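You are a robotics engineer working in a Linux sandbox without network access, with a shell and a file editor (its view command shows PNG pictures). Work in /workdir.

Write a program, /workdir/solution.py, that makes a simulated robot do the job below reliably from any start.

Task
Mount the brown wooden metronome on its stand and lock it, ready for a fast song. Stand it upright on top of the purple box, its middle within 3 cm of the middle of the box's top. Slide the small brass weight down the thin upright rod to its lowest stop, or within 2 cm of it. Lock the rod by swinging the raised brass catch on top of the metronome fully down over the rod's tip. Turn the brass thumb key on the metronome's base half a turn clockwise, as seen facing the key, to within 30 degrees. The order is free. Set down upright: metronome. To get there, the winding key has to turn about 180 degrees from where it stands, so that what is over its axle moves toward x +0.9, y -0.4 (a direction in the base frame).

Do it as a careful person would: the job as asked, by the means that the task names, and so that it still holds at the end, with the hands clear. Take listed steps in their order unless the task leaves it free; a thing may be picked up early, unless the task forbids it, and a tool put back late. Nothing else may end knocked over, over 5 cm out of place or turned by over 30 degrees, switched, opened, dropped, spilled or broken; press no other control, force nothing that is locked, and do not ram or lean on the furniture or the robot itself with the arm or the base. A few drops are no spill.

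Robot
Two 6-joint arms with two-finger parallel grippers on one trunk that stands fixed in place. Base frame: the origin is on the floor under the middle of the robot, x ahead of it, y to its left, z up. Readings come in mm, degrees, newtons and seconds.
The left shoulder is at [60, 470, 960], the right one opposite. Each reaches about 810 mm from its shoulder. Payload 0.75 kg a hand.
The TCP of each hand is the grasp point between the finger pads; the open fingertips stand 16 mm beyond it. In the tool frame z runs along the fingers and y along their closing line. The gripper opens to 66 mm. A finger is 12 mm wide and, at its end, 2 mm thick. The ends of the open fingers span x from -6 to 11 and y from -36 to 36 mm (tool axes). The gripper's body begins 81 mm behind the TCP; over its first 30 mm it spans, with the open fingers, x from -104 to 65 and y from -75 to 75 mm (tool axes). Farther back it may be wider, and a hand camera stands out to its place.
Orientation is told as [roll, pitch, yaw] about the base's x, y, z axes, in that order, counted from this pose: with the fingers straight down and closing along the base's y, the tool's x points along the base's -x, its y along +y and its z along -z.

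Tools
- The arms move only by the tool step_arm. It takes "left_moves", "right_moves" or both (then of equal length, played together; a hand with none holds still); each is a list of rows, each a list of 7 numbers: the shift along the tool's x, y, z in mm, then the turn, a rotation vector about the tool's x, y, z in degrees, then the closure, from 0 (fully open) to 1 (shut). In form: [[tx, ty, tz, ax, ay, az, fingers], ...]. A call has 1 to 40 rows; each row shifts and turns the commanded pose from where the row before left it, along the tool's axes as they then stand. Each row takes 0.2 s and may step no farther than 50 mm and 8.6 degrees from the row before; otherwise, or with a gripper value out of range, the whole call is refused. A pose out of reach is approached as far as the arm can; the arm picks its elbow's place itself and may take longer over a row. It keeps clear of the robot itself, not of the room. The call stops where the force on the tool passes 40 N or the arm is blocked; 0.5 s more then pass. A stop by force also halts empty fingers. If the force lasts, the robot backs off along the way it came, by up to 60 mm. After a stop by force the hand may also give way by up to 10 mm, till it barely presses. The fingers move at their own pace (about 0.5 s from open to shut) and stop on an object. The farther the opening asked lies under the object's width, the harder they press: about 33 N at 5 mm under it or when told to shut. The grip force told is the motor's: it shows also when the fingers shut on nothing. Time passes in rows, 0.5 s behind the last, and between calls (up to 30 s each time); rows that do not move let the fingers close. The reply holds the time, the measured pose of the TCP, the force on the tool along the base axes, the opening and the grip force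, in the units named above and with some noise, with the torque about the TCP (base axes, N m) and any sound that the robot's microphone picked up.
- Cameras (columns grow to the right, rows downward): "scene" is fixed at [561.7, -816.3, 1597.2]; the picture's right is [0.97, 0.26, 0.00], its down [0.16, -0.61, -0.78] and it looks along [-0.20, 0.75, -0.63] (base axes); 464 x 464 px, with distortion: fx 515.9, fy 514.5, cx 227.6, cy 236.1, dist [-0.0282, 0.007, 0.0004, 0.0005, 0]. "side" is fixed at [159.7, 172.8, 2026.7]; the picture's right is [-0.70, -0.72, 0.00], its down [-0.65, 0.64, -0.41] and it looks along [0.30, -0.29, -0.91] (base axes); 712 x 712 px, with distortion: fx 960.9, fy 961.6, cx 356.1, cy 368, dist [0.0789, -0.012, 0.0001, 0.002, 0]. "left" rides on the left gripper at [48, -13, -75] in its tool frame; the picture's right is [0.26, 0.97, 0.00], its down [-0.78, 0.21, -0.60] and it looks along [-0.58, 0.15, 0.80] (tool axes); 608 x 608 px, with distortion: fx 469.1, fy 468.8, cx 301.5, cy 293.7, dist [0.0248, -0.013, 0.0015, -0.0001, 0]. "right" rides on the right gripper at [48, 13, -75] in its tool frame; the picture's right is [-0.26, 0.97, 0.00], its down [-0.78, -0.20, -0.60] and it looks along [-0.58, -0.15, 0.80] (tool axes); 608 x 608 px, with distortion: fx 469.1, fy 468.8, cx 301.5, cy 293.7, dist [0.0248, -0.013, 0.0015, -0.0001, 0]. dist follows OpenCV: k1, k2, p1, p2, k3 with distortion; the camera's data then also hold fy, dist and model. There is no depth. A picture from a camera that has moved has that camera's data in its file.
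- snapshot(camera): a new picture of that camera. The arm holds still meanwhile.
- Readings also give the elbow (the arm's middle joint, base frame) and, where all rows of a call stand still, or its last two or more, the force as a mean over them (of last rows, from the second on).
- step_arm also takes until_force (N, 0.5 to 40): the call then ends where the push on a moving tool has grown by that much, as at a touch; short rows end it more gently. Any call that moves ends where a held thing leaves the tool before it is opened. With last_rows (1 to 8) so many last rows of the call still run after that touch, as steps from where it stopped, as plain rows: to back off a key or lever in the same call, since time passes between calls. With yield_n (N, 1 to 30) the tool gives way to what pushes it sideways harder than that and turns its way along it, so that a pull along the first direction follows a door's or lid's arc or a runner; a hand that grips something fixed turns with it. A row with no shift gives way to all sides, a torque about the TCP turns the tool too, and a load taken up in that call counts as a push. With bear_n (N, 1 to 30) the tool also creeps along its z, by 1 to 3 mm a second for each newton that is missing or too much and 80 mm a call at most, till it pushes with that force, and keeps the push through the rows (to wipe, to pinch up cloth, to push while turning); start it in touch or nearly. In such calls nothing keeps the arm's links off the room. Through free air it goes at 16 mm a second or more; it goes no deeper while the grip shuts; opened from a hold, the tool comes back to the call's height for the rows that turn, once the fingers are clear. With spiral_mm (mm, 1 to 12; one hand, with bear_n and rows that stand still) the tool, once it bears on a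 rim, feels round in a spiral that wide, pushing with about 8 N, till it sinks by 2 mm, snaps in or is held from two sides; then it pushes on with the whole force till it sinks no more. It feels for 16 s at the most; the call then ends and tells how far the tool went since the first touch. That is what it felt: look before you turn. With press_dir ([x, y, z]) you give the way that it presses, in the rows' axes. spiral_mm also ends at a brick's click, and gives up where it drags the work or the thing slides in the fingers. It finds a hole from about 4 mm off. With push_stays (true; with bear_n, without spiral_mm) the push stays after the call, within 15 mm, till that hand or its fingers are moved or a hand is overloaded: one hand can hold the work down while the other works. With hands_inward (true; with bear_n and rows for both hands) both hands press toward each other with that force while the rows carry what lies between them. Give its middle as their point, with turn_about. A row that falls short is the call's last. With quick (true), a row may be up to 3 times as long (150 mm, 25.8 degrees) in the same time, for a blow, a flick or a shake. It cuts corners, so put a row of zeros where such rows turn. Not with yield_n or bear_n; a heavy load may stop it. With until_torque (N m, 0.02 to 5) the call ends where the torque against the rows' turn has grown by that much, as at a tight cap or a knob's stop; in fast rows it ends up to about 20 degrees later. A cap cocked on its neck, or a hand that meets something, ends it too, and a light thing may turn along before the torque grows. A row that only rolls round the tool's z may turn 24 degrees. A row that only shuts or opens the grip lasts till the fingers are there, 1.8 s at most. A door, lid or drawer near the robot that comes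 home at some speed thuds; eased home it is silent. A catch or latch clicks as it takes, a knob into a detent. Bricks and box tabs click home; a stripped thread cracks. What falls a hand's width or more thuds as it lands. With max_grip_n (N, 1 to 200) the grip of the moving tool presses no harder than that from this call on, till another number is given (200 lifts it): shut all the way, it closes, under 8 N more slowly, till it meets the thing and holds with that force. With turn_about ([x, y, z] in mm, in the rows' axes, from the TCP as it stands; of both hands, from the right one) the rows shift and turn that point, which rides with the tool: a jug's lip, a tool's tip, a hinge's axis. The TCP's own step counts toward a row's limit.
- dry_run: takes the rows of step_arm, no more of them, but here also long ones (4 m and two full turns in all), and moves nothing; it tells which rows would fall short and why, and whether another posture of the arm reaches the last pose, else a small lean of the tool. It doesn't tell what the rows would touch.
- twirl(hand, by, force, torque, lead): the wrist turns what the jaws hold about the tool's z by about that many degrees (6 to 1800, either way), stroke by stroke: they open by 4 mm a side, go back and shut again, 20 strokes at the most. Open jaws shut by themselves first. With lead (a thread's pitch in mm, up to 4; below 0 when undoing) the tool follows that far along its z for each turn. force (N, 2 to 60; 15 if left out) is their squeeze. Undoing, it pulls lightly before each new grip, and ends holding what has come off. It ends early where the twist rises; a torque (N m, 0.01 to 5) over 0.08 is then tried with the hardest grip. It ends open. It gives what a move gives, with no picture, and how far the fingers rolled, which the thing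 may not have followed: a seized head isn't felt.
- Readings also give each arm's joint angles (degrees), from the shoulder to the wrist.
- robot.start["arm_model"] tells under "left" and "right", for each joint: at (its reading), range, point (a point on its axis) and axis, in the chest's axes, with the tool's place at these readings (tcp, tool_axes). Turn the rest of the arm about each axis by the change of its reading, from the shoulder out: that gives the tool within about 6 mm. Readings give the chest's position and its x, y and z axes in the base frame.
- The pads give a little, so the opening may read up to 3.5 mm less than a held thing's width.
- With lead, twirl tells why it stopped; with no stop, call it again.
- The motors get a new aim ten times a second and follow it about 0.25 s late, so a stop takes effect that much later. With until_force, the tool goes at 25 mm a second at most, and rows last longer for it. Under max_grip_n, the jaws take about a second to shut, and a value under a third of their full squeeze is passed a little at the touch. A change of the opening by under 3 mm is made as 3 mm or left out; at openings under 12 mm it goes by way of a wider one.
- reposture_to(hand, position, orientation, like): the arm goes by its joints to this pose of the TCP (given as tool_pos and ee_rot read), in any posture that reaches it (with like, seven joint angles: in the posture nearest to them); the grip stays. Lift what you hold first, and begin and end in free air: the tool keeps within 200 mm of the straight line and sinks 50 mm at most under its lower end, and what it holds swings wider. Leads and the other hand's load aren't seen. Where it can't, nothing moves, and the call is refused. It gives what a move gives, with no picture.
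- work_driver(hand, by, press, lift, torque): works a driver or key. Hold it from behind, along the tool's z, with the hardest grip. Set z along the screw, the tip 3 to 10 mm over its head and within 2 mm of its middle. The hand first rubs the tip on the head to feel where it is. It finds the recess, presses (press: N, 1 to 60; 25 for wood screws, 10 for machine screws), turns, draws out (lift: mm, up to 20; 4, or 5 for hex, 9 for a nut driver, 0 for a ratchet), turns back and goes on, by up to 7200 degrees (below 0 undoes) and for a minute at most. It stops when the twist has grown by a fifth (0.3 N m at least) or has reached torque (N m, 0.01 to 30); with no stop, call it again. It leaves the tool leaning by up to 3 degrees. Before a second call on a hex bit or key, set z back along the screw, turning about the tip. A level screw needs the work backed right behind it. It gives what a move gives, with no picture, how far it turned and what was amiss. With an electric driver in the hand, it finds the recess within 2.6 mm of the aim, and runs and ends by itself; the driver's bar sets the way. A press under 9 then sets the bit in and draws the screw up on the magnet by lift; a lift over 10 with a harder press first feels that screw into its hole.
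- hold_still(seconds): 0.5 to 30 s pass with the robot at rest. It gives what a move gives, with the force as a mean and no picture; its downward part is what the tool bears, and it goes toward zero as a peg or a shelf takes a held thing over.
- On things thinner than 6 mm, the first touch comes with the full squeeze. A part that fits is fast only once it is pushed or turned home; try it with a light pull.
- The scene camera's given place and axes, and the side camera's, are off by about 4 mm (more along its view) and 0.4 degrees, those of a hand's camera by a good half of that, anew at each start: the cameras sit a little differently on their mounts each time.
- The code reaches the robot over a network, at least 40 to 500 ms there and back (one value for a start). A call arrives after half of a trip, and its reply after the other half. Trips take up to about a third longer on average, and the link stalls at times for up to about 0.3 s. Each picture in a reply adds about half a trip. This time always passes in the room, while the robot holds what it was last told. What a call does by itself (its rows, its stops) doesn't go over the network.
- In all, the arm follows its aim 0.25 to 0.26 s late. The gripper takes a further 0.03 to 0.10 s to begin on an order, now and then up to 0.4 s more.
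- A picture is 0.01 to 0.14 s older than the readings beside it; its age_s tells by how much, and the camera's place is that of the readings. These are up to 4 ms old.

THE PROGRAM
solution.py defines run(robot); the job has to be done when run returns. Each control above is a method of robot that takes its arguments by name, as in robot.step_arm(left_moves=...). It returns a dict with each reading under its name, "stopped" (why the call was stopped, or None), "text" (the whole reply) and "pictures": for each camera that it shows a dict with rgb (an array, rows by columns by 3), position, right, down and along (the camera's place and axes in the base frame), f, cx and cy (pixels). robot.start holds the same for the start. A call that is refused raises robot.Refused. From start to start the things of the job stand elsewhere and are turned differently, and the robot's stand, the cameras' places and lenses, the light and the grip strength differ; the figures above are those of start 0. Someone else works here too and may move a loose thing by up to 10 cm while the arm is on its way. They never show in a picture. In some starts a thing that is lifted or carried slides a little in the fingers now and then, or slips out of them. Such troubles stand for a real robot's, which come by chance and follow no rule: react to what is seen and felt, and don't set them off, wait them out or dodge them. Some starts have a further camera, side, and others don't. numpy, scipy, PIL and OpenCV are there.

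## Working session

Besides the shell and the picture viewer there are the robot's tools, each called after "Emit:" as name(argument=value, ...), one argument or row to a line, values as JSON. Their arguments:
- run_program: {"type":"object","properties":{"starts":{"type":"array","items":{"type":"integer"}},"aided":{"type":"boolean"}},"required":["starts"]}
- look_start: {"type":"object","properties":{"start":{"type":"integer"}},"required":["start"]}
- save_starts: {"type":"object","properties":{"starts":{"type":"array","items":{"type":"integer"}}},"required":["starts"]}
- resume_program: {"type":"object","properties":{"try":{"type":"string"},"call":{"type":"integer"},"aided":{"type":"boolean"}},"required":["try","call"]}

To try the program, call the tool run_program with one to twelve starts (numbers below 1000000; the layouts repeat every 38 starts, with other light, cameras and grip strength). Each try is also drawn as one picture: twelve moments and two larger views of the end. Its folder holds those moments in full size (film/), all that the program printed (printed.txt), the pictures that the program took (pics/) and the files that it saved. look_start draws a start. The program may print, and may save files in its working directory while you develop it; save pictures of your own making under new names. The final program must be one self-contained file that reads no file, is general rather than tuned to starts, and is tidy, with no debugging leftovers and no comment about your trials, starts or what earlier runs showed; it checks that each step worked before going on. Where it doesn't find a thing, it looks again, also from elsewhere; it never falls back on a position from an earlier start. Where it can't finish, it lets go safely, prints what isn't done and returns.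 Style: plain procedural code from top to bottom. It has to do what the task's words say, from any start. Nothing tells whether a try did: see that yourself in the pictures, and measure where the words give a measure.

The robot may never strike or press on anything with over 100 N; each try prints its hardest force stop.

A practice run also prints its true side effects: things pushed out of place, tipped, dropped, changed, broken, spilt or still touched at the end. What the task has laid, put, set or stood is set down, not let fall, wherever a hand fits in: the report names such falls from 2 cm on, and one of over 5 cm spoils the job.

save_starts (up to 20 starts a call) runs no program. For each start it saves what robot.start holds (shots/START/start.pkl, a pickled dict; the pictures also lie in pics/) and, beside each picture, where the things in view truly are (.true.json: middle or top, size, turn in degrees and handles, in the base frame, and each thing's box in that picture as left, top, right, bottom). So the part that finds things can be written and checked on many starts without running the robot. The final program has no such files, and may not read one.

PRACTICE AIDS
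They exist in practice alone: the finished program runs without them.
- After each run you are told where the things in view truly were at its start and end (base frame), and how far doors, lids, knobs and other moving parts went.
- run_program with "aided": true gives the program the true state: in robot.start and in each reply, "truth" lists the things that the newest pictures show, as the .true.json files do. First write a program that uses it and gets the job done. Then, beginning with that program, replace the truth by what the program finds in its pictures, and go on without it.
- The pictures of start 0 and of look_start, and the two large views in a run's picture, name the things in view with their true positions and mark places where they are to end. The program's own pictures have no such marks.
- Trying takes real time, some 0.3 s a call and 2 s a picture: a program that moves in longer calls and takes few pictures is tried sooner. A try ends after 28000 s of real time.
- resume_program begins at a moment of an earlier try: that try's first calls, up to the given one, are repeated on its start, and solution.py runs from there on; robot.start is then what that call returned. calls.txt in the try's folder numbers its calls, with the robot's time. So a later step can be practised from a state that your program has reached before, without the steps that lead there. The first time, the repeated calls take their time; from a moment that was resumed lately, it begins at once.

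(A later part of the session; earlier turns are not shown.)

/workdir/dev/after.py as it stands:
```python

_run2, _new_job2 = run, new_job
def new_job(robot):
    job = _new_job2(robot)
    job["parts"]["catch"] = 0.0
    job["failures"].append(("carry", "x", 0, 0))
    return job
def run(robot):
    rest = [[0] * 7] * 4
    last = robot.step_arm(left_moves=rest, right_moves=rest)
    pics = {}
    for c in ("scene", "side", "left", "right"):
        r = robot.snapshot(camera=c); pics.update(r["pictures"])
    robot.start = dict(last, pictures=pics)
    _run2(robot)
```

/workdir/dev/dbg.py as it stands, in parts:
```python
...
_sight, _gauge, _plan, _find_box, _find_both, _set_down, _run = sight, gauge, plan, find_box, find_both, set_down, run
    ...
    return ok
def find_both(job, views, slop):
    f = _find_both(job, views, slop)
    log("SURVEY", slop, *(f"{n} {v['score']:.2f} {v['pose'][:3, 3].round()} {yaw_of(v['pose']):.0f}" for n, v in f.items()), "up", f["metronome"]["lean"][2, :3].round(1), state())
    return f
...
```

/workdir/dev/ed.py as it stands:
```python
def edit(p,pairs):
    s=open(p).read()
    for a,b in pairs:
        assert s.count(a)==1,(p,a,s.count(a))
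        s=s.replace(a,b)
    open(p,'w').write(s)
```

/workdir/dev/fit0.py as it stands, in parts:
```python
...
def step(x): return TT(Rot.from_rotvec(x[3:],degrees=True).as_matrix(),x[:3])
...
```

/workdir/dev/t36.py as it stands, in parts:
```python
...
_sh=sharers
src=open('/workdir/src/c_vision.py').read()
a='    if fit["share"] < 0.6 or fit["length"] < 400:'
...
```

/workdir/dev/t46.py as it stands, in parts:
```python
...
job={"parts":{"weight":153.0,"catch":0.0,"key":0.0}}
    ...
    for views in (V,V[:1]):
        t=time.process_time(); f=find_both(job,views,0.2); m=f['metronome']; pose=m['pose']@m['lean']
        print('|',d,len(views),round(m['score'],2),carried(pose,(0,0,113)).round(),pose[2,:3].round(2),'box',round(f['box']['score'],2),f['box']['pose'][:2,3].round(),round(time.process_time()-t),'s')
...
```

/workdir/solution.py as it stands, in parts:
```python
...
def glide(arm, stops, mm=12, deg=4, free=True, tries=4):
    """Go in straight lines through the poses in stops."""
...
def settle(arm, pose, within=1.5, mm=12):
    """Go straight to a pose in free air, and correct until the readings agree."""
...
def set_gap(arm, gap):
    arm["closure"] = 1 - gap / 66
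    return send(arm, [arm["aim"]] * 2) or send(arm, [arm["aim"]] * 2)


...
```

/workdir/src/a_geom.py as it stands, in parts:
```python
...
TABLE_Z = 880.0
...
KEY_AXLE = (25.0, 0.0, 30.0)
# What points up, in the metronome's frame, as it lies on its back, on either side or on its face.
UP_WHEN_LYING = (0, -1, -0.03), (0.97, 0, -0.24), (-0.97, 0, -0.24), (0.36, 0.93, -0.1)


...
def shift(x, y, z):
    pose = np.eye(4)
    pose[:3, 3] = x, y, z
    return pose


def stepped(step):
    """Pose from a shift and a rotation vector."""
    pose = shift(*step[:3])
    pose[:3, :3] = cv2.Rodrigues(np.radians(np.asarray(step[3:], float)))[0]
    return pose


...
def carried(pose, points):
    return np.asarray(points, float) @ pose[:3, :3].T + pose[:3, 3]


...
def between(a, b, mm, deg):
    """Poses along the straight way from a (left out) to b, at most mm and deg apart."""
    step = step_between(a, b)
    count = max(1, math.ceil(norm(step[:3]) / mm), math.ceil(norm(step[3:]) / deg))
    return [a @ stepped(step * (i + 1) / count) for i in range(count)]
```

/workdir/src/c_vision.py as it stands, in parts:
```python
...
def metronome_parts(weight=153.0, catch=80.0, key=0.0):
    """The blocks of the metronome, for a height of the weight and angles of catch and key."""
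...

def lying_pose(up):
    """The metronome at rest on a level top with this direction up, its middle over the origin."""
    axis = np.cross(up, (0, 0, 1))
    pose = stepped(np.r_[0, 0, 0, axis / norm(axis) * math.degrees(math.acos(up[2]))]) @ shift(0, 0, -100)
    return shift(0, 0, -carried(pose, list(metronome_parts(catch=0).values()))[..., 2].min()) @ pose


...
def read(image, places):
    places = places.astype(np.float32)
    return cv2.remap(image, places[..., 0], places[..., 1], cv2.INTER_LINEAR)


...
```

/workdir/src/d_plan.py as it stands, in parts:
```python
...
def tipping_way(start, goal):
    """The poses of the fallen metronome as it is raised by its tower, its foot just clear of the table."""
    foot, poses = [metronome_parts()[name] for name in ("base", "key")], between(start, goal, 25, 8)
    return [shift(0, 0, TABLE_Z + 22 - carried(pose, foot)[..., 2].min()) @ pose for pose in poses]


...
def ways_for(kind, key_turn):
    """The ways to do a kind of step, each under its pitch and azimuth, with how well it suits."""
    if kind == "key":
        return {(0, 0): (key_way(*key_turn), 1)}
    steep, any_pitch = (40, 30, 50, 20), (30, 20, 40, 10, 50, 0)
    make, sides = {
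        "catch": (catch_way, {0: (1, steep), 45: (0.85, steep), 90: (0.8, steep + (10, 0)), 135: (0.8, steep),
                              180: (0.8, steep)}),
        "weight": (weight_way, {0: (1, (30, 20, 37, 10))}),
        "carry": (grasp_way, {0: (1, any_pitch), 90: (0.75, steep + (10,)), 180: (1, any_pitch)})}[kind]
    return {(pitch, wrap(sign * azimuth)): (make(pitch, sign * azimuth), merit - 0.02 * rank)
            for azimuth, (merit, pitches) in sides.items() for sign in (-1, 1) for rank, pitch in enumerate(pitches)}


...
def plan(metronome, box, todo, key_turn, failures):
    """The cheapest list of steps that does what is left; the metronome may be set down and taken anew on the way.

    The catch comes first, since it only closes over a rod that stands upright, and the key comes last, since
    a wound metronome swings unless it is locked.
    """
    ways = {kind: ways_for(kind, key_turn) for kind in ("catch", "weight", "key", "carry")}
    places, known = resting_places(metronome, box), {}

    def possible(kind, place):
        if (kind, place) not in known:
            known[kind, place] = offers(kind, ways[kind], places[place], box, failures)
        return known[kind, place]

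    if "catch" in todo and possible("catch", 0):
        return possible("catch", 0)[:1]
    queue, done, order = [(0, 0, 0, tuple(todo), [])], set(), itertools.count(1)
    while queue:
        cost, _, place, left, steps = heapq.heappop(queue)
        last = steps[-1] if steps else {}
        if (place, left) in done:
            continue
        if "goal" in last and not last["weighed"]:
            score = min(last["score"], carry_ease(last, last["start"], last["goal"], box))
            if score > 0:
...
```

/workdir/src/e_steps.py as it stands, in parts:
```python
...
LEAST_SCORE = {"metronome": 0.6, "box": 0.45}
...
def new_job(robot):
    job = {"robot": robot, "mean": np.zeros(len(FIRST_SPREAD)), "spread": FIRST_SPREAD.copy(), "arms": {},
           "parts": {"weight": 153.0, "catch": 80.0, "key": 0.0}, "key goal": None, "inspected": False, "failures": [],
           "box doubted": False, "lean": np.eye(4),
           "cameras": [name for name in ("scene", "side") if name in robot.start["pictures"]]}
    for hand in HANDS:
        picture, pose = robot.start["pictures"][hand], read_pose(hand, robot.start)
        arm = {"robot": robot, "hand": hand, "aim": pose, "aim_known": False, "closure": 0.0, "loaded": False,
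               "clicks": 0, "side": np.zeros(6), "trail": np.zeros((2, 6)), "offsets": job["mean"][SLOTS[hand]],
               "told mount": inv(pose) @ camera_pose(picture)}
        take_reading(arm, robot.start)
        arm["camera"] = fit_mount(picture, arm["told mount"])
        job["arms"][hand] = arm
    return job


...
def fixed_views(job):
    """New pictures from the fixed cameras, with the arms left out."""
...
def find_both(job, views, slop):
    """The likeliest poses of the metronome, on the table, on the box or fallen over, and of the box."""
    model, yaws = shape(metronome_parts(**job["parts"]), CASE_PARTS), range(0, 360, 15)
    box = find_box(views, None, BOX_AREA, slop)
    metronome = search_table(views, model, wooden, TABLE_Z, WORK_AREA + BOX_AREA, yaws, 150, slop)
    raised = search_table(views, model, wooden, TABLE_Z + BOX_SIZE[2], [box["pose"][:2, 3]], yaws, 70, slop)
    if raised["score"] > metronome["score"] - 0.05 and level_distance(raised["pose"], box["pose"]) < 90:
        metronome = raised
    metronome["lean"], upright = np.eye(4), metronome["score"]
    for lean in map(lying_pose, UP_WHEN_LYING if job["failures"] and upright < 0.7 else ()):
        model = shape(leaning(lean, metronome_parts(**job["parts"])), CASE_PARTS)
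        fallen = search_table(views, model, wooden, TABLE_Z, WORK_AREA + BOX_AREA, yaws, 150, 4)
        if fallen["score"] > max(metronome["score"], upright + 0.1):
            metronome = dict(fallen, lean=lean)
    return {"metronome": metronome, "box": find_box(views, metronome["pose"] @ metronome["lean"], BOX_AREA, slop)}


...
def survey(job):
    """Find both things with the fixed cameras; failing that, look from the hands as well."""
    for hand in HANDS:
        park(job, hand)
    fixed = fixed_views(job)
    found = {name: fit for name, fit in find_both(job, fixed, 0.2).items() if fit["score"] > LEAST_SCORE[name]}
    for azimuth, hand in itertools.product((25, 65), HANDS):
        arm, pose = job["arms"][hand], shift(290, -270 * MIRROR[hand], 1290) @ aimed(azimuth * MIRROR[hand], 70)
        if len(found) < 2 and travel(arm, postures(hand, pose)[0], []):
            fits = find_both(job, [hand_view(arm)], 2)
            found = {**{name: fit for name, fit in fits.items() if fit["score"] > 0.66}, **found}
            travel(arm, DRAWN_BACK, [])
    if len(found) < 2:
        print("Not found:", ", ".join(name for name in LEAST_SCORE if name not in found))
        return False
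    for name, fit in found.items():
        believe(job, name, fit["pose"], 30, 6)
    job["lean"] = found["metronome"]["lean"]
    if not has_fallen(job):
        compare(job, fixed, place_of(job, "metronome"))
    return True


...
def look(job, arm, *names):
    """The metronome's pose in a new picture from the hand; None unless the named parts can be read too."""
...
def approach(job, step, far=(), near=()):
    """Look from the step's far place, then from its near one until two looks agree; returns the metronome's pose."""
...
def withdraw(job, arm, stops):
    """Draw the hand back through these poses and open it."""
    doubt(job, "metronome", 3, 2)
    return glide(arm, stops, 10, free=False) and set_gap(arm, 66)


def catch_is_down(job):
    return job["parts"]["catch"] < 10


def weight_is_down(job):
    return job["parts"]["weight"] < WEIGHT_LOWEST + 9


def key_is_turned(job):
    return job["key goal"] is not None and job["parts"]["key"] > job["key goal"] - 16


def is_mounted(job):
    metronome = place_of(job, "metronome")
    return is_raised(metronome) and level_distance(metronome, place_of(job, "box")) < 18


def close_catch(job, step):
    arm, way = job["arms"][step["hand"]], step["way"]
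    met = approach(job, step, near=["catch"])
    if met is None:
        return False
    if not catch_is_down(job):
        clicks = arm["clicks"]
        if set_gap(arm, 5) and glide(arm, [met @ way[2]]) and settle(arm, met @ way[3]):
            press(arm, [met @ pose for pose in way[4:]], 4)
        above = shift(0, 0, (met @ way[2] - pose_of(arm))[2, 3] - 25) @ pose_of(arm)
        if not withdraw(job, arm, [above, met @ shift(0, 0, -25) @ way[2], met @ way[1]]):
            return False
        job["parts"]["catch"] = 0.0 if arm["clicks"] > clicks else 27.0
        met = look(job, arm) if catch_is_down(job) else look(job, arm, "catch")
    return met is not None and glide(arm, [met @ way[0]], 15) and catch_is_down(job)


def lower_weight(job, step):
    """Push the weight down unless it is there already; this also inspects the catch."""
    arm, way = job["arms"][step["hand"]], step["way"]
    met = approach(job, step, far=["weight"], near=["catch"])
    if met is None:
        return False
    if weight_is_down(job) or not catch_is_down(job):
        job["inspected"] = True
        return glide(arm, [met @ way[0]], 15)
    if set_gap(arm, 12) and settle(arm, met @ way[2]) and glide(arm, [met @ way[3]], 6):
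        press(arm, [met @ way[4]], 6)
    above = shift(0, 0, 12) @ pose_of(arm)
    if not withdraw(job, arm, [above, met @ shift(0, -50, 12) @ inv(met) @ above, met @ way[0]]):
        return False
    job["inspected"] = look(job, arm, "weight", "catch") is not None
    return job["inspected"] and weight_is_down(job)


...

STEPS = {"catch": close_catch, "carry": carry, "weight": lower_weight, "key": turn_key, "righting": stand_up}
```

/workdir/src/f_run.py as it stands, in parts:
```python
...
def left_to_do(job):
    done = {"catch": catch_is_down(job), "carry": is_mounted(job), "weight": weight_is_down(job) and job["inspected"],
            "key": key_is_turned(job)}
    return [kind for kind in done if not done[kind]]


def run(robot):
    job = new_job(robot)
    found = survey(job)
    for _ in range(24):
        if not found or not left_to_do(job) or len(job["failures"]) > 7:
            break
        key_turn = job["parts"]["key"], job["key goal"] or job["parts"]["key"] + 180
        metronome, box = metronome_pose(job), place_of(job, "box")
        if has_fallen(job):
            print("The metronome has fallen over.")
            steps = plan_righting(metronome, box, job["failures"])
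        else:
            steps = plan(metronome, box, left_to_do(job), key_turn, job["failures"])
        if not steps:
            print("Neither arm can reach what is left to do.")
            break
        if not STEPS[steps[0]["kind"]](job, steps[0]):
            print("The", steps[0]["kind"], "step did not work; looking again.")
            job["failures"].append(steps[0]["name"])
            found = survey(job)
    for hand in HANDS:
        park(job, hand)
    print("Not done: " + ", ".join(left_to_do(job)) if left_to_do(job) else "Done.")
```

```bash
cd /workdir; python - <<'EOF'
exec(open('dev/ed.py').read())
edit('src/a_geom.py',[('''# What points up, in the metronome's frame, as it lies on its back, on either side or on its face.
UP_WHEN_LYING = (0, -1, -0.03), (0.97, 0, -0.24), (-0.97, 0, -0.24), (0.36, 0.93, -0.1)
''','''# What points up, in the metronome's frame, as it lies on its back, on either side, on its face, and on its face
# with the tower over the table's edge.
UP_WHEN_LYING = (0, -1, -0.03), (0.97, 0, -0.24), (-0.97, 0, -0.24), (0.36, 0.93, -0.1), (0.26, 0.92, -0.3)
''')])
edit('src/c_vision.py',[('''def lying_pose(up):
    """The metronome at rest on a level top with this direction up, its middle over the origin."""
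    axis = np.cross(up, (0, 0, 1))
    pose = stepped(np.r_[0, 0, 0, axis / norm(axis) * math.degrees(math.acos(up[2]))]) @ shift(0, 0, -100)
    return shift(0, 0, -carried(pose, list(metronome_parts(catch=0).values()))[..., 2].min()) @ pose
''','''def footed(pose, z):
    """The metronome's pose raised or lowered until the lowest corner of its base and key is at height z."""
    parts = metronome_parts()
    return shift(0, 0, z - carried(pose, [parts["base"], parts["key"]])[..., 2].min()) @ pose


def lying_pose(up):
    """The metronome lying with this direction up, its middle over the origin."""
    axis = np.cross(up, (0, 0, 1))
    return footed(stepped(np.r_[0, 0, 0, axis / norm(axis) * math.degrees(math.acos(up[2]))]) @ shift(0, 0, -100), 0)
''')])
edit('src/d_plan.py',[('''    foot, poses = [metronome_parts()[name] for name in ("base", "key")], between(start, goal, 25, 8)
    return [shift(0, 0, TABLE_Z + 22 - carried(pose, foot)[..., 2].min()) @ pose for pose in poses]''',
'''    return [footed(pose, TABLE_Z + 18) for pose in between(start, goal, 25, 8)]'''),
('''        "weight": (weight_way, {0: (1, (30, 20, 37, 10))}),
''','''        "rod": (weight_way, {0: (1, (30, 20, 37, 10))}),
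        "weight": (weight_way, {0: (1, (30, 20, 37, 10))}),
'''),
('''for kind in ("catch", "weight", "key", "carry")}''','''for kind in ("rod", "catch", "weight", "key", "carry")}'''),
('''    if "catch" in todo and possible("catch", 0):
        return possible("catch", 0)[:1]
''','''    if todo[0] in ("rod", "catch") and possible(todo[0], 0):
        return possible(todo[0], 0)[:1]
''')])
edit('src/e_steps.py',[
('''"box doubted": False, "lean": np.eye(4),''','''"box doubted": False, "rod leans": False, "lean": np.eye(4),'''),
('''def find_both(job, views, slop):''','''def find_both(job, views, slop, leans=()):'''),
('''    for lean in map(lying_pose, UP_WHEN_LYING if job["failures"] and upright < 0.7 else ()):''','''    for lean in leans if upright < 0.7 else ():'''),
('''    fixed = fixed_views(job)
    found = {name: fit for name, fit in find_both(job, fixed, 0.2).items() if fit["score"] > LEAST_SCORE[name]}
''','''    fixed = fixed_views(job)
    fits = find_both(job, fixed, 0.2, [lying_pose(up) for up in UP_WHEN_LYING if job["failures"]])
    found = {name: fit for name, fit in fits.items() if fit["score"] > LEAST_SCORE[name]}
'''),
('''        met = look(job, arm) if catch_is_down(job) else look(job, arm, "catch")
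''','''        met = look(job, arm) if catch_is_down(job) else look(job, arm, "catch")
        job["rod leans"] = met is not None and 14 < job["parts"]["catch"] < 38
'''),
('''def lower_weight(job, step):''','''def centre_rod(job, step):
    """Pinch the rod upright, since the catch stops on the tip of a rod that leans."""
    arm, way = job["arms"][step["hand"]], step["way"]
    met = approach(job, step)
    if met is None:
        return False
    if set_gap(arm, 14) and settle(arm, met @ way[2], 0.8) and glide(arm, [met @ way[3]], 6) and set_gap(arm, 0):
        job["rod leans"] = False
    return set_gap(arm, 20) and withdraw(job, arm, [met @ pose for pose in way[2::-1]]) and not job["rod leans"]


def lower_weight(job, step):'''),
('''STEPS = {"catch": close_catch, "carry": carry, "weight": lower_weight, "key": turn_key, "righting": stand_up}''',
'''STEPS = {"righting": stand_up, "rod": centre_rod, "catch": close_catch, "carry": carry, "weight": lower_weight,
         "key": turn_key}'''),
])
edit('src/f_run.py',[('''    done = {"catch": catch_is_down(job), "carry": is_mounted(job), "weight": weight_is_down(job) and job["inspected"],
            "key": key_is_turned(job)}''','''    done = {"rod": not job["rod leans"], "catch": catch_is_down(job), "carry": is_mounted(job),
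            "weight": weight_is_down(job) and job["inspected"], "key": key_is_turned(job)}'''),
('''            print("The metronome has fallen over.")
''','''            print("The metronome has fallen over.")
            job["key goal"] = key_turn[1]
''')])
edit('dev/dbg.py',[('''def find_both(job, views, slop):
    f = _find_both(job, views, slop)''','''def find_both(job, views, slop, leans=()):
    f = _find_both(job, views, slop, leans)''')])
edit('dev/t46.py',[('find_both(job,views,0.2)','find_both(job,views,0.2,list(map(lying_pose,UP_WHEN_LYING)))')])
EOF
./mk.sh; awk 'length>120' solution.py; cd dev; python t46.py 032_start244 039_start255; cd ..; grep -n -m1 -B6 "SURVEY 0.2 metronome 0.54" runs/039_start255/log.txt | cut -c1-60; ./mk.sh dev/dbg.py dev/after.py; sed -i 's/job\["parts"\]\["catch"\] = 0.0/job["parts"]["catch"] = CATCH0/' dev/after.py; echo 'CATCH0 = 0.0' > dev/c0.py;  echo 'CATCH0 = 27.0' > dev/c27.py; ./mk.sh dev/dbg.py dev/after.py dev/c27.py
```

```text
0.94 0.42 0.33 0.42 0.5 0.61 0.68 0.85 0.94 | 032_start244 2 0.85 [299. 212. 919.] [ 0.26  0.92 -0.3 ] box 0.94 [585. 317.] 18 s
0.9 0.48 0.35 0.46 0.58 0.65 0.66 0.87 0.9 | 032_start244 1 0.87 [301. 218. 919.] [ 0.26  0.92 -0.3 ] box 0.9 [586. 317.] 6 s
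0.93 0.41 0.39 0.43 0.54 0.54 0.48 0.81 0.93 | 039_start255 2 0.81 [ 400. -156.  919.] [ 0.26  0.92 -0.3 ] box 0.93 [497. 204.] 21 s
0.9 0.55 0.46 0.49 0.62 0.63 0.59 0.87 0.9 | 039_start255 1 0.87 [ 397. -158.  919.] [ 0.26  0.92 -0.3 ] box 0.9 [501. 198.] 5 s
64-  #45 t=105.9 l 2r f=[15 -8  6] gap=65.9 z=1182 q=[ 33  1
65-  #46 t=110.0 l 17r f=[12 -7  9] gap=65.9 z=1171 q=[ 28 -
66-  #47 t=111.0 l 2r f=[12 -7  6] gap=65.9 z=1171 q=[ 28 -1
67-  #48 t=114.1 l 12r f=[ 6 -2  9] gap=65.9 z=1099 q=[  0 -
68-  #49 snap scene
69-  #50 snap side
70:SURVEY 0.2 metronome 0.54 [ 407. -149.  880.] -134 box 0.
```

Emit:
resume_program(
  try="039_start258",
  call=73,
  aided=true,
)

```text
start 258: the program ran to its end; ended at 345 s after 81 calls; force stops 0; side effects: none; picture: runs/041_start258/film.png
truly, at the start (base frame, mm): metronome middle [388.0, -33.0, 993.0], turned -67.0 degrees; pedal box middle [548.0, 168.0, 912.0], turned -131.0 degrees; metronome weight middle [362.0, -44.0, 1033.0], slid to 45.0 (shut 0.0, open 90.0); metronome catch middle [373.0, -39.0, 1119.0], turned to 80.0 degrees (shut 0.0, open 80.0); winding key middle [340.0, -80.0, 910.0], turned to -0.0 degrees (shut 0.0, open 360.0); metronome pendulum middle [363.0, -43.0, 1018.0], turned to 0.0 degrees (shut -28.0, open 28.0)
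truly, at the end (base frame, mm): metronome middle [549.0, 167.0, 1057.0], turned -84.0 degrees; pedal box middle [548.0, 168.0, 912.0], turned -131.0 degrees; metronome weight middle [521.0, 163.0, 1053.0], slid to -0.0 (shut 0.0, open 90.0); metronome catch middle [522.0, 164.0, 1164.0], turned to -0.0 degrees (shut 0.0, open 80.0); winding key middle [490.0, 135.0, 975.0], turned to 179.2 degrees (shut 0.0, open 360.0)
truly, parts that move: metronome weight slides from 0 (shut) to 90 (open) mm: 45 at the start, -0 to 45 on the way, -0 at the end; metronome catch turns from 0 (shut) to 80 (open) degrees: 80 at the start, -0 to 80 on the way, -0 at the end; winding key turns from 0 (shut) to 360 (open) degrees: -0 at the start, -0 to 179.2 on the way, 179.2 at the end; metronome pendulum turns from -28 (shut) to 28 (open) degrees: 0 at the start, -0.4 to 0.7 on the way, 0.4 at the end
The catch step did not work; looking again.
Done.
```

```bash
cd /workdir; grep -h ^PLAN runs/041_start258/log.txt | sed 's/^PLAN \([^ ]*\).* w=/\1 w=/; s/ k=[-0-9.]*//' | tr '\n' '|'
```

```text
catch:l20@0(0.9) w=44.6 c=26.6|rod:l30@0(1.0) w=44.6 c=26.6 p=0.7|catch:l30@-45(0.8) w=44.5 c=27.5 p=0.3|weight:l30@0(1.0) w=44.5 c=-0.0 p=0.3|key:l0@0(0.9) w=-0.0 c=-0.0 p=0.2|weight:l30@0(1.0) w=-0.0 c=-0.0 p=0.4|
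```

```bash
cd /workdir && ls && cat mk.sh && wc -l src/*.py && ls runs 2>/dev/null | tail -20
```

```text
__pycache__
crop.py
dev
final_v1.py.txt
final_v2.py.txt
lay.py
mk.sh
mont.py
pics
runs
shots
solution.py
src
src_right
src_v1
src_v2
src_v3
src_v4
src_v5
src_v6
start0
tile.py
#!/bin/bash
cd /workdir
python - "$@" <<'PY'
import glob,re,sys
s=''.join(open(f).read() for f in sorted(glob.glob('src/[a-f]_*.py')))
s=re.sub(r'\n{4,}','\n\n\n',s)
s=re.sub(r'(?<=[^\n])\n\n(# -{20})',r'\n\n\n\1',s)
if sys.argv[1:]:
    a='    in_view = inside[best]'
    s=s.replace(a,'    view["gauge"] = name, values[best], score[best], colour[best] / (area[best] + 1), area[best], matched[best] / (length[best] + 1), inside[best], score[best] - score[abs(values - values[best]) > 12].max()\n'+a)
    a='    if fit["share"] < 0.6 or fit["length"] < 350:'
    s=s.replace(a,'    view["fit"] = fit\n'+a)
    s+=''.join(open(f).read() for f in sys.argv[1:])
open('solution.py','w').write(s)
PY
python -m py_compile solution.py; python -m pyflakes solution.py 2>/dev/null; true
   97 src/a_geom.py
  243 src/b_motion.py
  486 src/c_vision.py
  223 src/d_plan.py
  431 src/e_steps.py
   34 src/f_run.py
 1514 total
032_start249
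032_start250
032_start251
033_start244
033_start247
034_start244
035_start244
036_start244
037_start244
038_start244
039_start252
039_start253
039_start254
039_start255
039_start256
039_start257
039_start258
039_start259
040_start258
041_start258
```

```bash
cd /workdir && cat src/a_geom.py src/b_motion.py
```

```text
"""Set the metronome's weight, catch and key, and stand it on the purple box.

Lengths are in mm and angles in degrees; poses are 4x4 matrices. The metronome's frame has its origin
in the middle of its underside, x to the right as one faces the rod, y into the case and z up.
"""
import heapq
import itertools
import math

import cv2
import numpy as np
from numpy.linalg import inv, norm
from scipy.spatial.transform import Rotation

HANDS = ("left", "right")
MIRROR = {"left": -1, "right": 1}
TABLE_Z = 880.0
TABLE_NEAREST = 420.0
TABLE_SAFE_FROM = 320.0
BOX_SIZE = (95.0, 150.0, 65.0)
HALF_WAY_UP = 40.0
TOWER_MIDDLE = 12.6
TOWER_TAPER = 0.432
FOOTPRINT = ((-55, -75, 0), (55, -75, 0), (55, 45, 0), (-55, 45, 0))
WEIGHT_LOWEST = 108.0
CATCH_HINGE = (0.0, -9.5, 223.0)
KEY_AXLE = (25.0, 0.0, 30.0)
# What points up, in the metronome's frame, as it lies on its back, on either side, on its face, and on its face
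# with the tower over the table's edge.
UP_WHEN_LYING = (0, -1, -0.03), (0.97, 0, -0.24), (-0.97, 0, -0.24), (0.36, 0.93, -0.1), (0.26, 0.92, -0.3)


# ---------------------------------------------------------------- poses

def turn(axis, angle):
    """Pose turned about the axis "x", "y" or "z"."""
    i, j = {"x": (1, 2), "y": (2, 0), "z": (0, 1)}[axis]
    pose = np.eye(4)
    pose[i, i] = pose[j, j] = math.cos(math.radians(angle))
    pose[j, i] = math.sin(math.radians(angle))
    pose[i, j] = -pose[j, i]
    return pose


def shift(x, y, z):
    pose = np.eye(4)
    pose[:3, 3] = x, y, z
    return pose


def stepped(step):
    """Pose from a shift and a rotation vector."""
    pose = shift(*step[:3])
    pose[:3, :3] = cv2.Rodrigues(np.radians(np.asarray(step[3:], float)))[0]
    return pose


def step_between(a, b):
    """The shift and rotation vector that lead from pose a to pose b, in a's axes."""
    d = inv(a) @ b
    return np.r_[d[:3, 3], Rotation.from_matrix(d[:3, :3]).as_rotvec(degrees=True)]


def carried(pose, points):
    return np.asarray(points, float) @ pose[:3, :3].T + pose[:3, 3]


def wrap(angle, period=360):
    return (angle + period / 2) % period - period / 2


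def standing(x, y, z, yaw):
    return shift(x, y, z) @ turn("z", yaw)


def yaw_of(pose):
    return math.degrees(math.atan2(pose[1, 0], pose[0, 0]))


def tilt_of(pose):
    return math.degrees(math.acos(min(1.0, max(-1.0, pose[2, 2]))))


def level_distance(a, b):
    return norm(a[:2, 3] - b[:2, 3])


def is_raised(metronome):
    return metronome[2, 3] > TABLE_Z + BOX_SIZE[2] / 2


def between(a, b, mm, deg):
    """Poses along the straight way from a (left out) to b, at most mm and deg apart."""
    step = step_between(a, b)
    count = max(1, math.ceil(norm(step[:3]) / mm), math.ceil(norm(step[3:]) / deg))
    return [a @ stepped(step * (i + 1) / count) for i in range(count)]



# ---------------------------------------------------------------- the arms' geometry

UPPER_ARM, FOREARM, HAND_LENGTH, ELBOW_BEND = 305.9, 300.0, 200.0, 11.31
JOINT_LIMITS = np.array([(-172, 172), (-100, 68), (12, 172), (-172, 172), (-102, 122), (-173, 173)])
# How far each joint trails its command, in degrees per metre of lever, as it lowers and as it lifts the hand.
EMPTY_SAG = np.array([(0, 0.7, 0.4, 2, 0.7, 0), (0, 3.9, 1.9, 2, 1, 0)])
LOADED_SAG = np.array([(0, 1.8, 0.8, 6, 2.2, 0), (0, 5.9, 2.4, 6, 2.4, 0)])
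SHOULDER_LIFTS = 880.0
FINGERS_DOWN = np.diag([-1.0, 1.0, -1.0, 1.0])
HAND_BALLS = np.array(
    [(2, side * y, z, r) for side in (-1, 1) for y, z, r in ((35, 10, 8), (38, -10, 12), (42, -35, 18), (46, -62, 24))]
    + [(x, y, -100, 25) for x in (-15, 20) for y in (-52, -18, 18, 52)]
    + [(46, 0, -88, 22), (-50, 0, -110, 28), (-80, 0, -105, 28), (0, 0, -140, 42), (0, 0, -195, 42)])


def shoulder(hand):
    return np.array([60.0, -470.0 * MIRROR[hand], 960.0])


def aimed(azimuth, pitch, roll=0.0):
    """Tool turned so that its fingers point along azimuth and pitch down; at roll 0 its camera is below."""
    return turn("z", azimuth) @ turn("y", 90 + pitch) @ turn("z", roll)


def elbow_pose(hand, joints):
    return (shift(*shoulder(hand)) @ turn("z", MIRROR[hand] * joints[0]) @ turn("y", joints[1] + ELBOW_BEND)
            @ shift(0, 0, UPPER_ARM) @ turn("y", joints[2] - ELBOW_BEND))


def tool_pose(hand, joints):
    return (elbow_pose(hand, joints) @ shift(0, 0, FOREARM) @ turn("z", MIRROR[hand] * joints[3])
            @ turn("y", joints[4]) @ turn("z", MIRROR[hand] * joints[5]) @ shift(0, 0, HAND_LENGTH))


def postures(hand, pose):
    """The joint angles that reach a pose, whatever their limits."""
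    wrist = pose[:3, 3] - HAND_LENGTH * pose[:3, 2] - shoulder(hand)
    span = norm(wrist)
    if not 60 < span < UPPER_ARM + FOREARM:
        return []
    heading = math.degrees(math.atan2(wrist[1], wrist[0]))
    lean = math.degrees(math.atan2(math.hypot(wrist[0], wrist[1]), wrist[2]))
    upper = lean - math.degrees(math.acos((UPPER_ARM ** 2 + span ** 2 - FOREARM ** 2) / (2 * UPPER_ARM * span)))
    lower = lean + math.degrees(math.acos((FOREARM ** 2 + span ** 2 - UPPER_ARM ** 2) / (2 * FOREARM * span)))
    m = (turn("z", heading) @ turn("y", lower)).T[:3, :3] @ pose[:3, :3]
    twist, roll = math.degrees(math.atan2(m[1, 2], m[0, 2])), math.degrees(math.atan2(m[2, 1], -m[2, 0]))
    side = MIRROR[hand]
    return [np.array([side * heading, upper - ELBOW_BEND, lower - upper + ELBOW_BEND, side * wrap(twist + flip),
                      tilt_of(m) * (-1 if flip else 1), side * wrap(roll + flip)]) for flip in (0, 180)]


def within_limits(joints, margin=0):
    return bool(np.all(joints > JOINT_LIMITS[:, 0] + margin) and np.all(joints < JOINT_LIMITS[:, 1] - margin))


def joint_path(hand, poses, joints, margin=0):
    """Joint angles along poses, going on smoothly from the given ones; None where the arm can't follow."""
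    path = []
    for pose in poses:
        nearest = min(postures(hand, pose), key=lambda q: abs(q - joints).sum(), default=None)
        if nearest is None or not within_limits(nearest, margin) or abs(nearest - joints).max() > 50:
            return None
        joints = nearest
        path.append(joints)
    return path


def arm_balls(hand, joints):
    """Centres and radii of balls that fill the hand and the forearm."""
    forearm = carried(elbow_pose(hand, joints), np.linspace((0, 0, 0), (0, 0, FOREARM), 7))
    return np.r_[carried(tool_pose(hand, joints), HAND_BALLS[:, :3]), forearm], np.r_[HAND_BALLS[:, 3], np.full(7, 40)]


def clearance(hand, joints, obstacles):
    """The least room between the arm and the table or the obstacles, each a pose and two corners."""
    centres, radii = arm_balls(hand, joints)
    room = (centres[:, 2] - radii).min() - TABLE_Z
    for pose, low, high in obstacles:
        local = carried(inv(pose), centres)
        room = min(room, (norm(np.maximum(0, np.maximum(low - local, local - high)), axis=1) - radii).min())
    return room


def joint_line(hand, a, b):
    """Joint angles from a (left out) to b, in steps that fit one row each."""
    poses = [tool_pose(hand, q) for q in np.linspace(a, b, 9)]
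    steps = 8 * np.array([step_between(p, n) for p, n in zip(poses, poses[1:])])
    count = math.ceil(max(1, norm(steps[:, :3], axis=1).max() / 35, norm(steps[:, 3:], axis=1).max() / 7.5,
                          abs(b - a).max() / 12))
    return list(np.linspace(a, b, count + 1)[1:])


def route(hand, a, b, obstacles):
    """A free way between two postures, drawing the arm in and up as far as needed."""
    def drawn_in(joints, amount):
        return np.r_[joints[0], max(joints[1] - amount, min(joints[1], -65)),
                     min(joints[2] + 0.8 * amount, max(joints[2], 135)), joints[3:]]

    needed = min(45, clearance(hand, a, obstacles) - 2, clearance(hand, b, obstacles) - 2)
    amounts = (0, 12, 25, 45, 70)
    for first, last in sorted(((i, j) for i in amounts for j in amounts), key=sum):
        stops = [a, drawn_in(a, first), drawn_in(b, last), b]
        path = [q for u, v in zip(stops, stops[1:]) if abs(u - v).max() > 0 for q in joint_line(hand, u, v)]
        if all(clearance(hand, q, obstacles) >= needed for q in path):
            return path
    return None


# ---------------------------------------------------------------- moving

def read_pose(hand, reading):
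    pose = shift(*reading[hand + "_tool_pos"])
    pose[:3, :3] = Rotation.from_euler("xyz", reading[hand + "_ee_rot"], degrees=True).as_matrix()
    return pose @ FINGERS_DOWN


def take_pose(arm, pose):
    """Sharpen the joint readings by the steadier reading of the tool's pose."""
    exact = joint_path(arm["hand"], [pose], arm["read"], -8)
    if exact and abs(exact[0] - arm["read"]).max() < 8:
        arm["read"] = exact[0]


def take_reading(arm, reading):
    arm["reading"] = reading
    arm["read"] = np.delete(np.array(reading[arm["hand"] + "_joint angles"], float), 2)
    arm["gap"] = reading[arm["hand"] + "_finger_gap"]
    take_pose(arm, read_pose(arm["hand"], reading))


def joints_of(arm):
    """The true joint angles: the readings plus the offsets that the hand's camera has revealed."""
    return arm["read"] + arm["offsets"]


def pose_of(arm):
    return tool_pose(arm["hand"], joints_of(arm))


def levers(hand, joints):
    """For each joint, the lever in metres that a weight in the hand has."""
    heights = [tool_pose(hand, joints + d)[2, 3] for d in 0.01 * np.eye(6)]
    return (heights - tool_pose(hand, joints)[2, 3]) / math.radians(0.01) / 1000


def shoulder_load(hand, joints):
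    """The moment on the shoulder with the metronome in the hand, as a lever of the arm's own weight."""
    heading = turn("z", MIRROR[hand] * joints[0])[:3, 0]
    wrist, tool = (carried(tool_pose(hand, joints), [(0, 0, -HAND_LENGTH), (0, 0, 0)]) - shoulder(hand)) @ heading
    return wrist + 0.56 * tool


def command(arm, joints):
    """The pose to ask for so that the soft joints come to rest at these angles, given the way they last moved."""
    lever, side = levers(arm["hand"], joints), arm["side"]
    sag, lifting = LOADED_SAG if arm["loaded"] else EMPTY_SAG, (1 + np.sign(lever) * side) / 2
    lead = 0.2 * side + lever * (sag[0] + (sag[1] - sag[0]) * lifting) + arm["trail"][0] + arm["trail"][1] * side
    return tool_pose(arm["hand"], joints - arm["offsets"] + lead)


def send(arm, poses):
    """Command these poses, one a row; tells whether the arm went all the way."""
    rows = []
    for pose in poses:
        for part in between(arm["aim"], pose, 49, 8.5):
            rows.append([float(v) for v in step_between(arm["aim"], part)] + [arm["closure"]])
            arm["aim"] = part
    for first in range(0, len(rows), 40):
        reading = arm["robot"].step_arm(**{arm["hand"] + "_moves": rows[first:first + 40]})
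        take_reading(arm, reading)
        arm["clicks"] += "click" in reading["text"]
        if reading["stopped"]:
            arm.update(aim=read_pose(arm["hand"], reading), side=np.zeros(6), aim_known=False)
            return False
    return True


def pin_aim(arm):
    """In free air, command the present pose outright, so that the rows that follow start from a known pose."""
    hand, reading = arm["hand"], arm["reading"]
    position, orientation, like = (reading[hand + name] for name in ("_tool_pos", "_ee_rot", "_joint angles"))
    try:
        take_reading(arm, arm["robot"].reposture_to(hand=hand, position=position, orientation=orientation, like=like))
    except arm["robot"].Refused:
        return
    arm.update(aim=read_pose(hand, reading), aim_known=True)


def follow(arm, path, free=True, tries=4):
    """Go along joint angles, leading each joint by its lag, which is learnt on the way where the tool is free."""
    for _ in range(tries):
        poses, last = [], joints_of(arm)
        for joints in path:
            arm["side"] = np.clip(arm["side"] + (joints - last) / 0.06, -1, 1)
            poses.append(command(arm, joints))
            last = joints
        if send(arm, poses + poses[-1:]):
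            miss = np.clip(last - joints_of(arm), -1, 1) * (abs(arm["side"]) > 0.99) * free
            miss[[3, 5]] *= abs(last[4]) > 10
            arm["trail"] += 0.35 * np.array([miss, miss * arm["side"]])
            return True
        if "left the tool" in arm["reading"]["stopped"]:
            break
        path = path[norm(path - joints_of(arm), axis=1).argmin():]
    return False


def glide(arm, stops, mm=12, deg=4, free=True, tries=4):
    """Go in straight lines through the poses in stops."""
    poses = [pose_of(arm)]
    for stop in stops:
        poses += between(poses[-1], stop, mm, deg)
    path = joint_path(arm["hand"], poses[1:], joints_of(arm), -2)
    return path is not None and follow(arm, path, free, tries)


def press(arm, stops, mm):
    """Go through poses at which the hand is meant to touch something."""
    return glide(arm, stops, mm, free=False, tries=1)


def settle(arm, pose, within=1.5, mm=12):
    """Go straight to a pose in free air, and correct until the readings agree."""
    for _ in range(4):
        if not glide(arm, [pose], mm):
            return False
        if level_distance(pose_of(arm), pose) < within > abs(pose_of(arm) - pose)[2, 3]:
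            return True
    return norm((pose_of(arm) - pose)[:3, 3]) < within + 3


def travel(arm, joints, obstacles):
    if not arm["aim_known"]:
        pin_aim(arm)
    path = route(arm["hand"], joints_of(arm), joints, obstacles)
    return path is not None and (not path or follow(arm, path))


def set_gap(arm, gap):
    arm["closure"] = 1 - gap / 66
    return send(arm, [arm["aim"]] * 2) or send(arm, [arm["aim"]] * 2)
```

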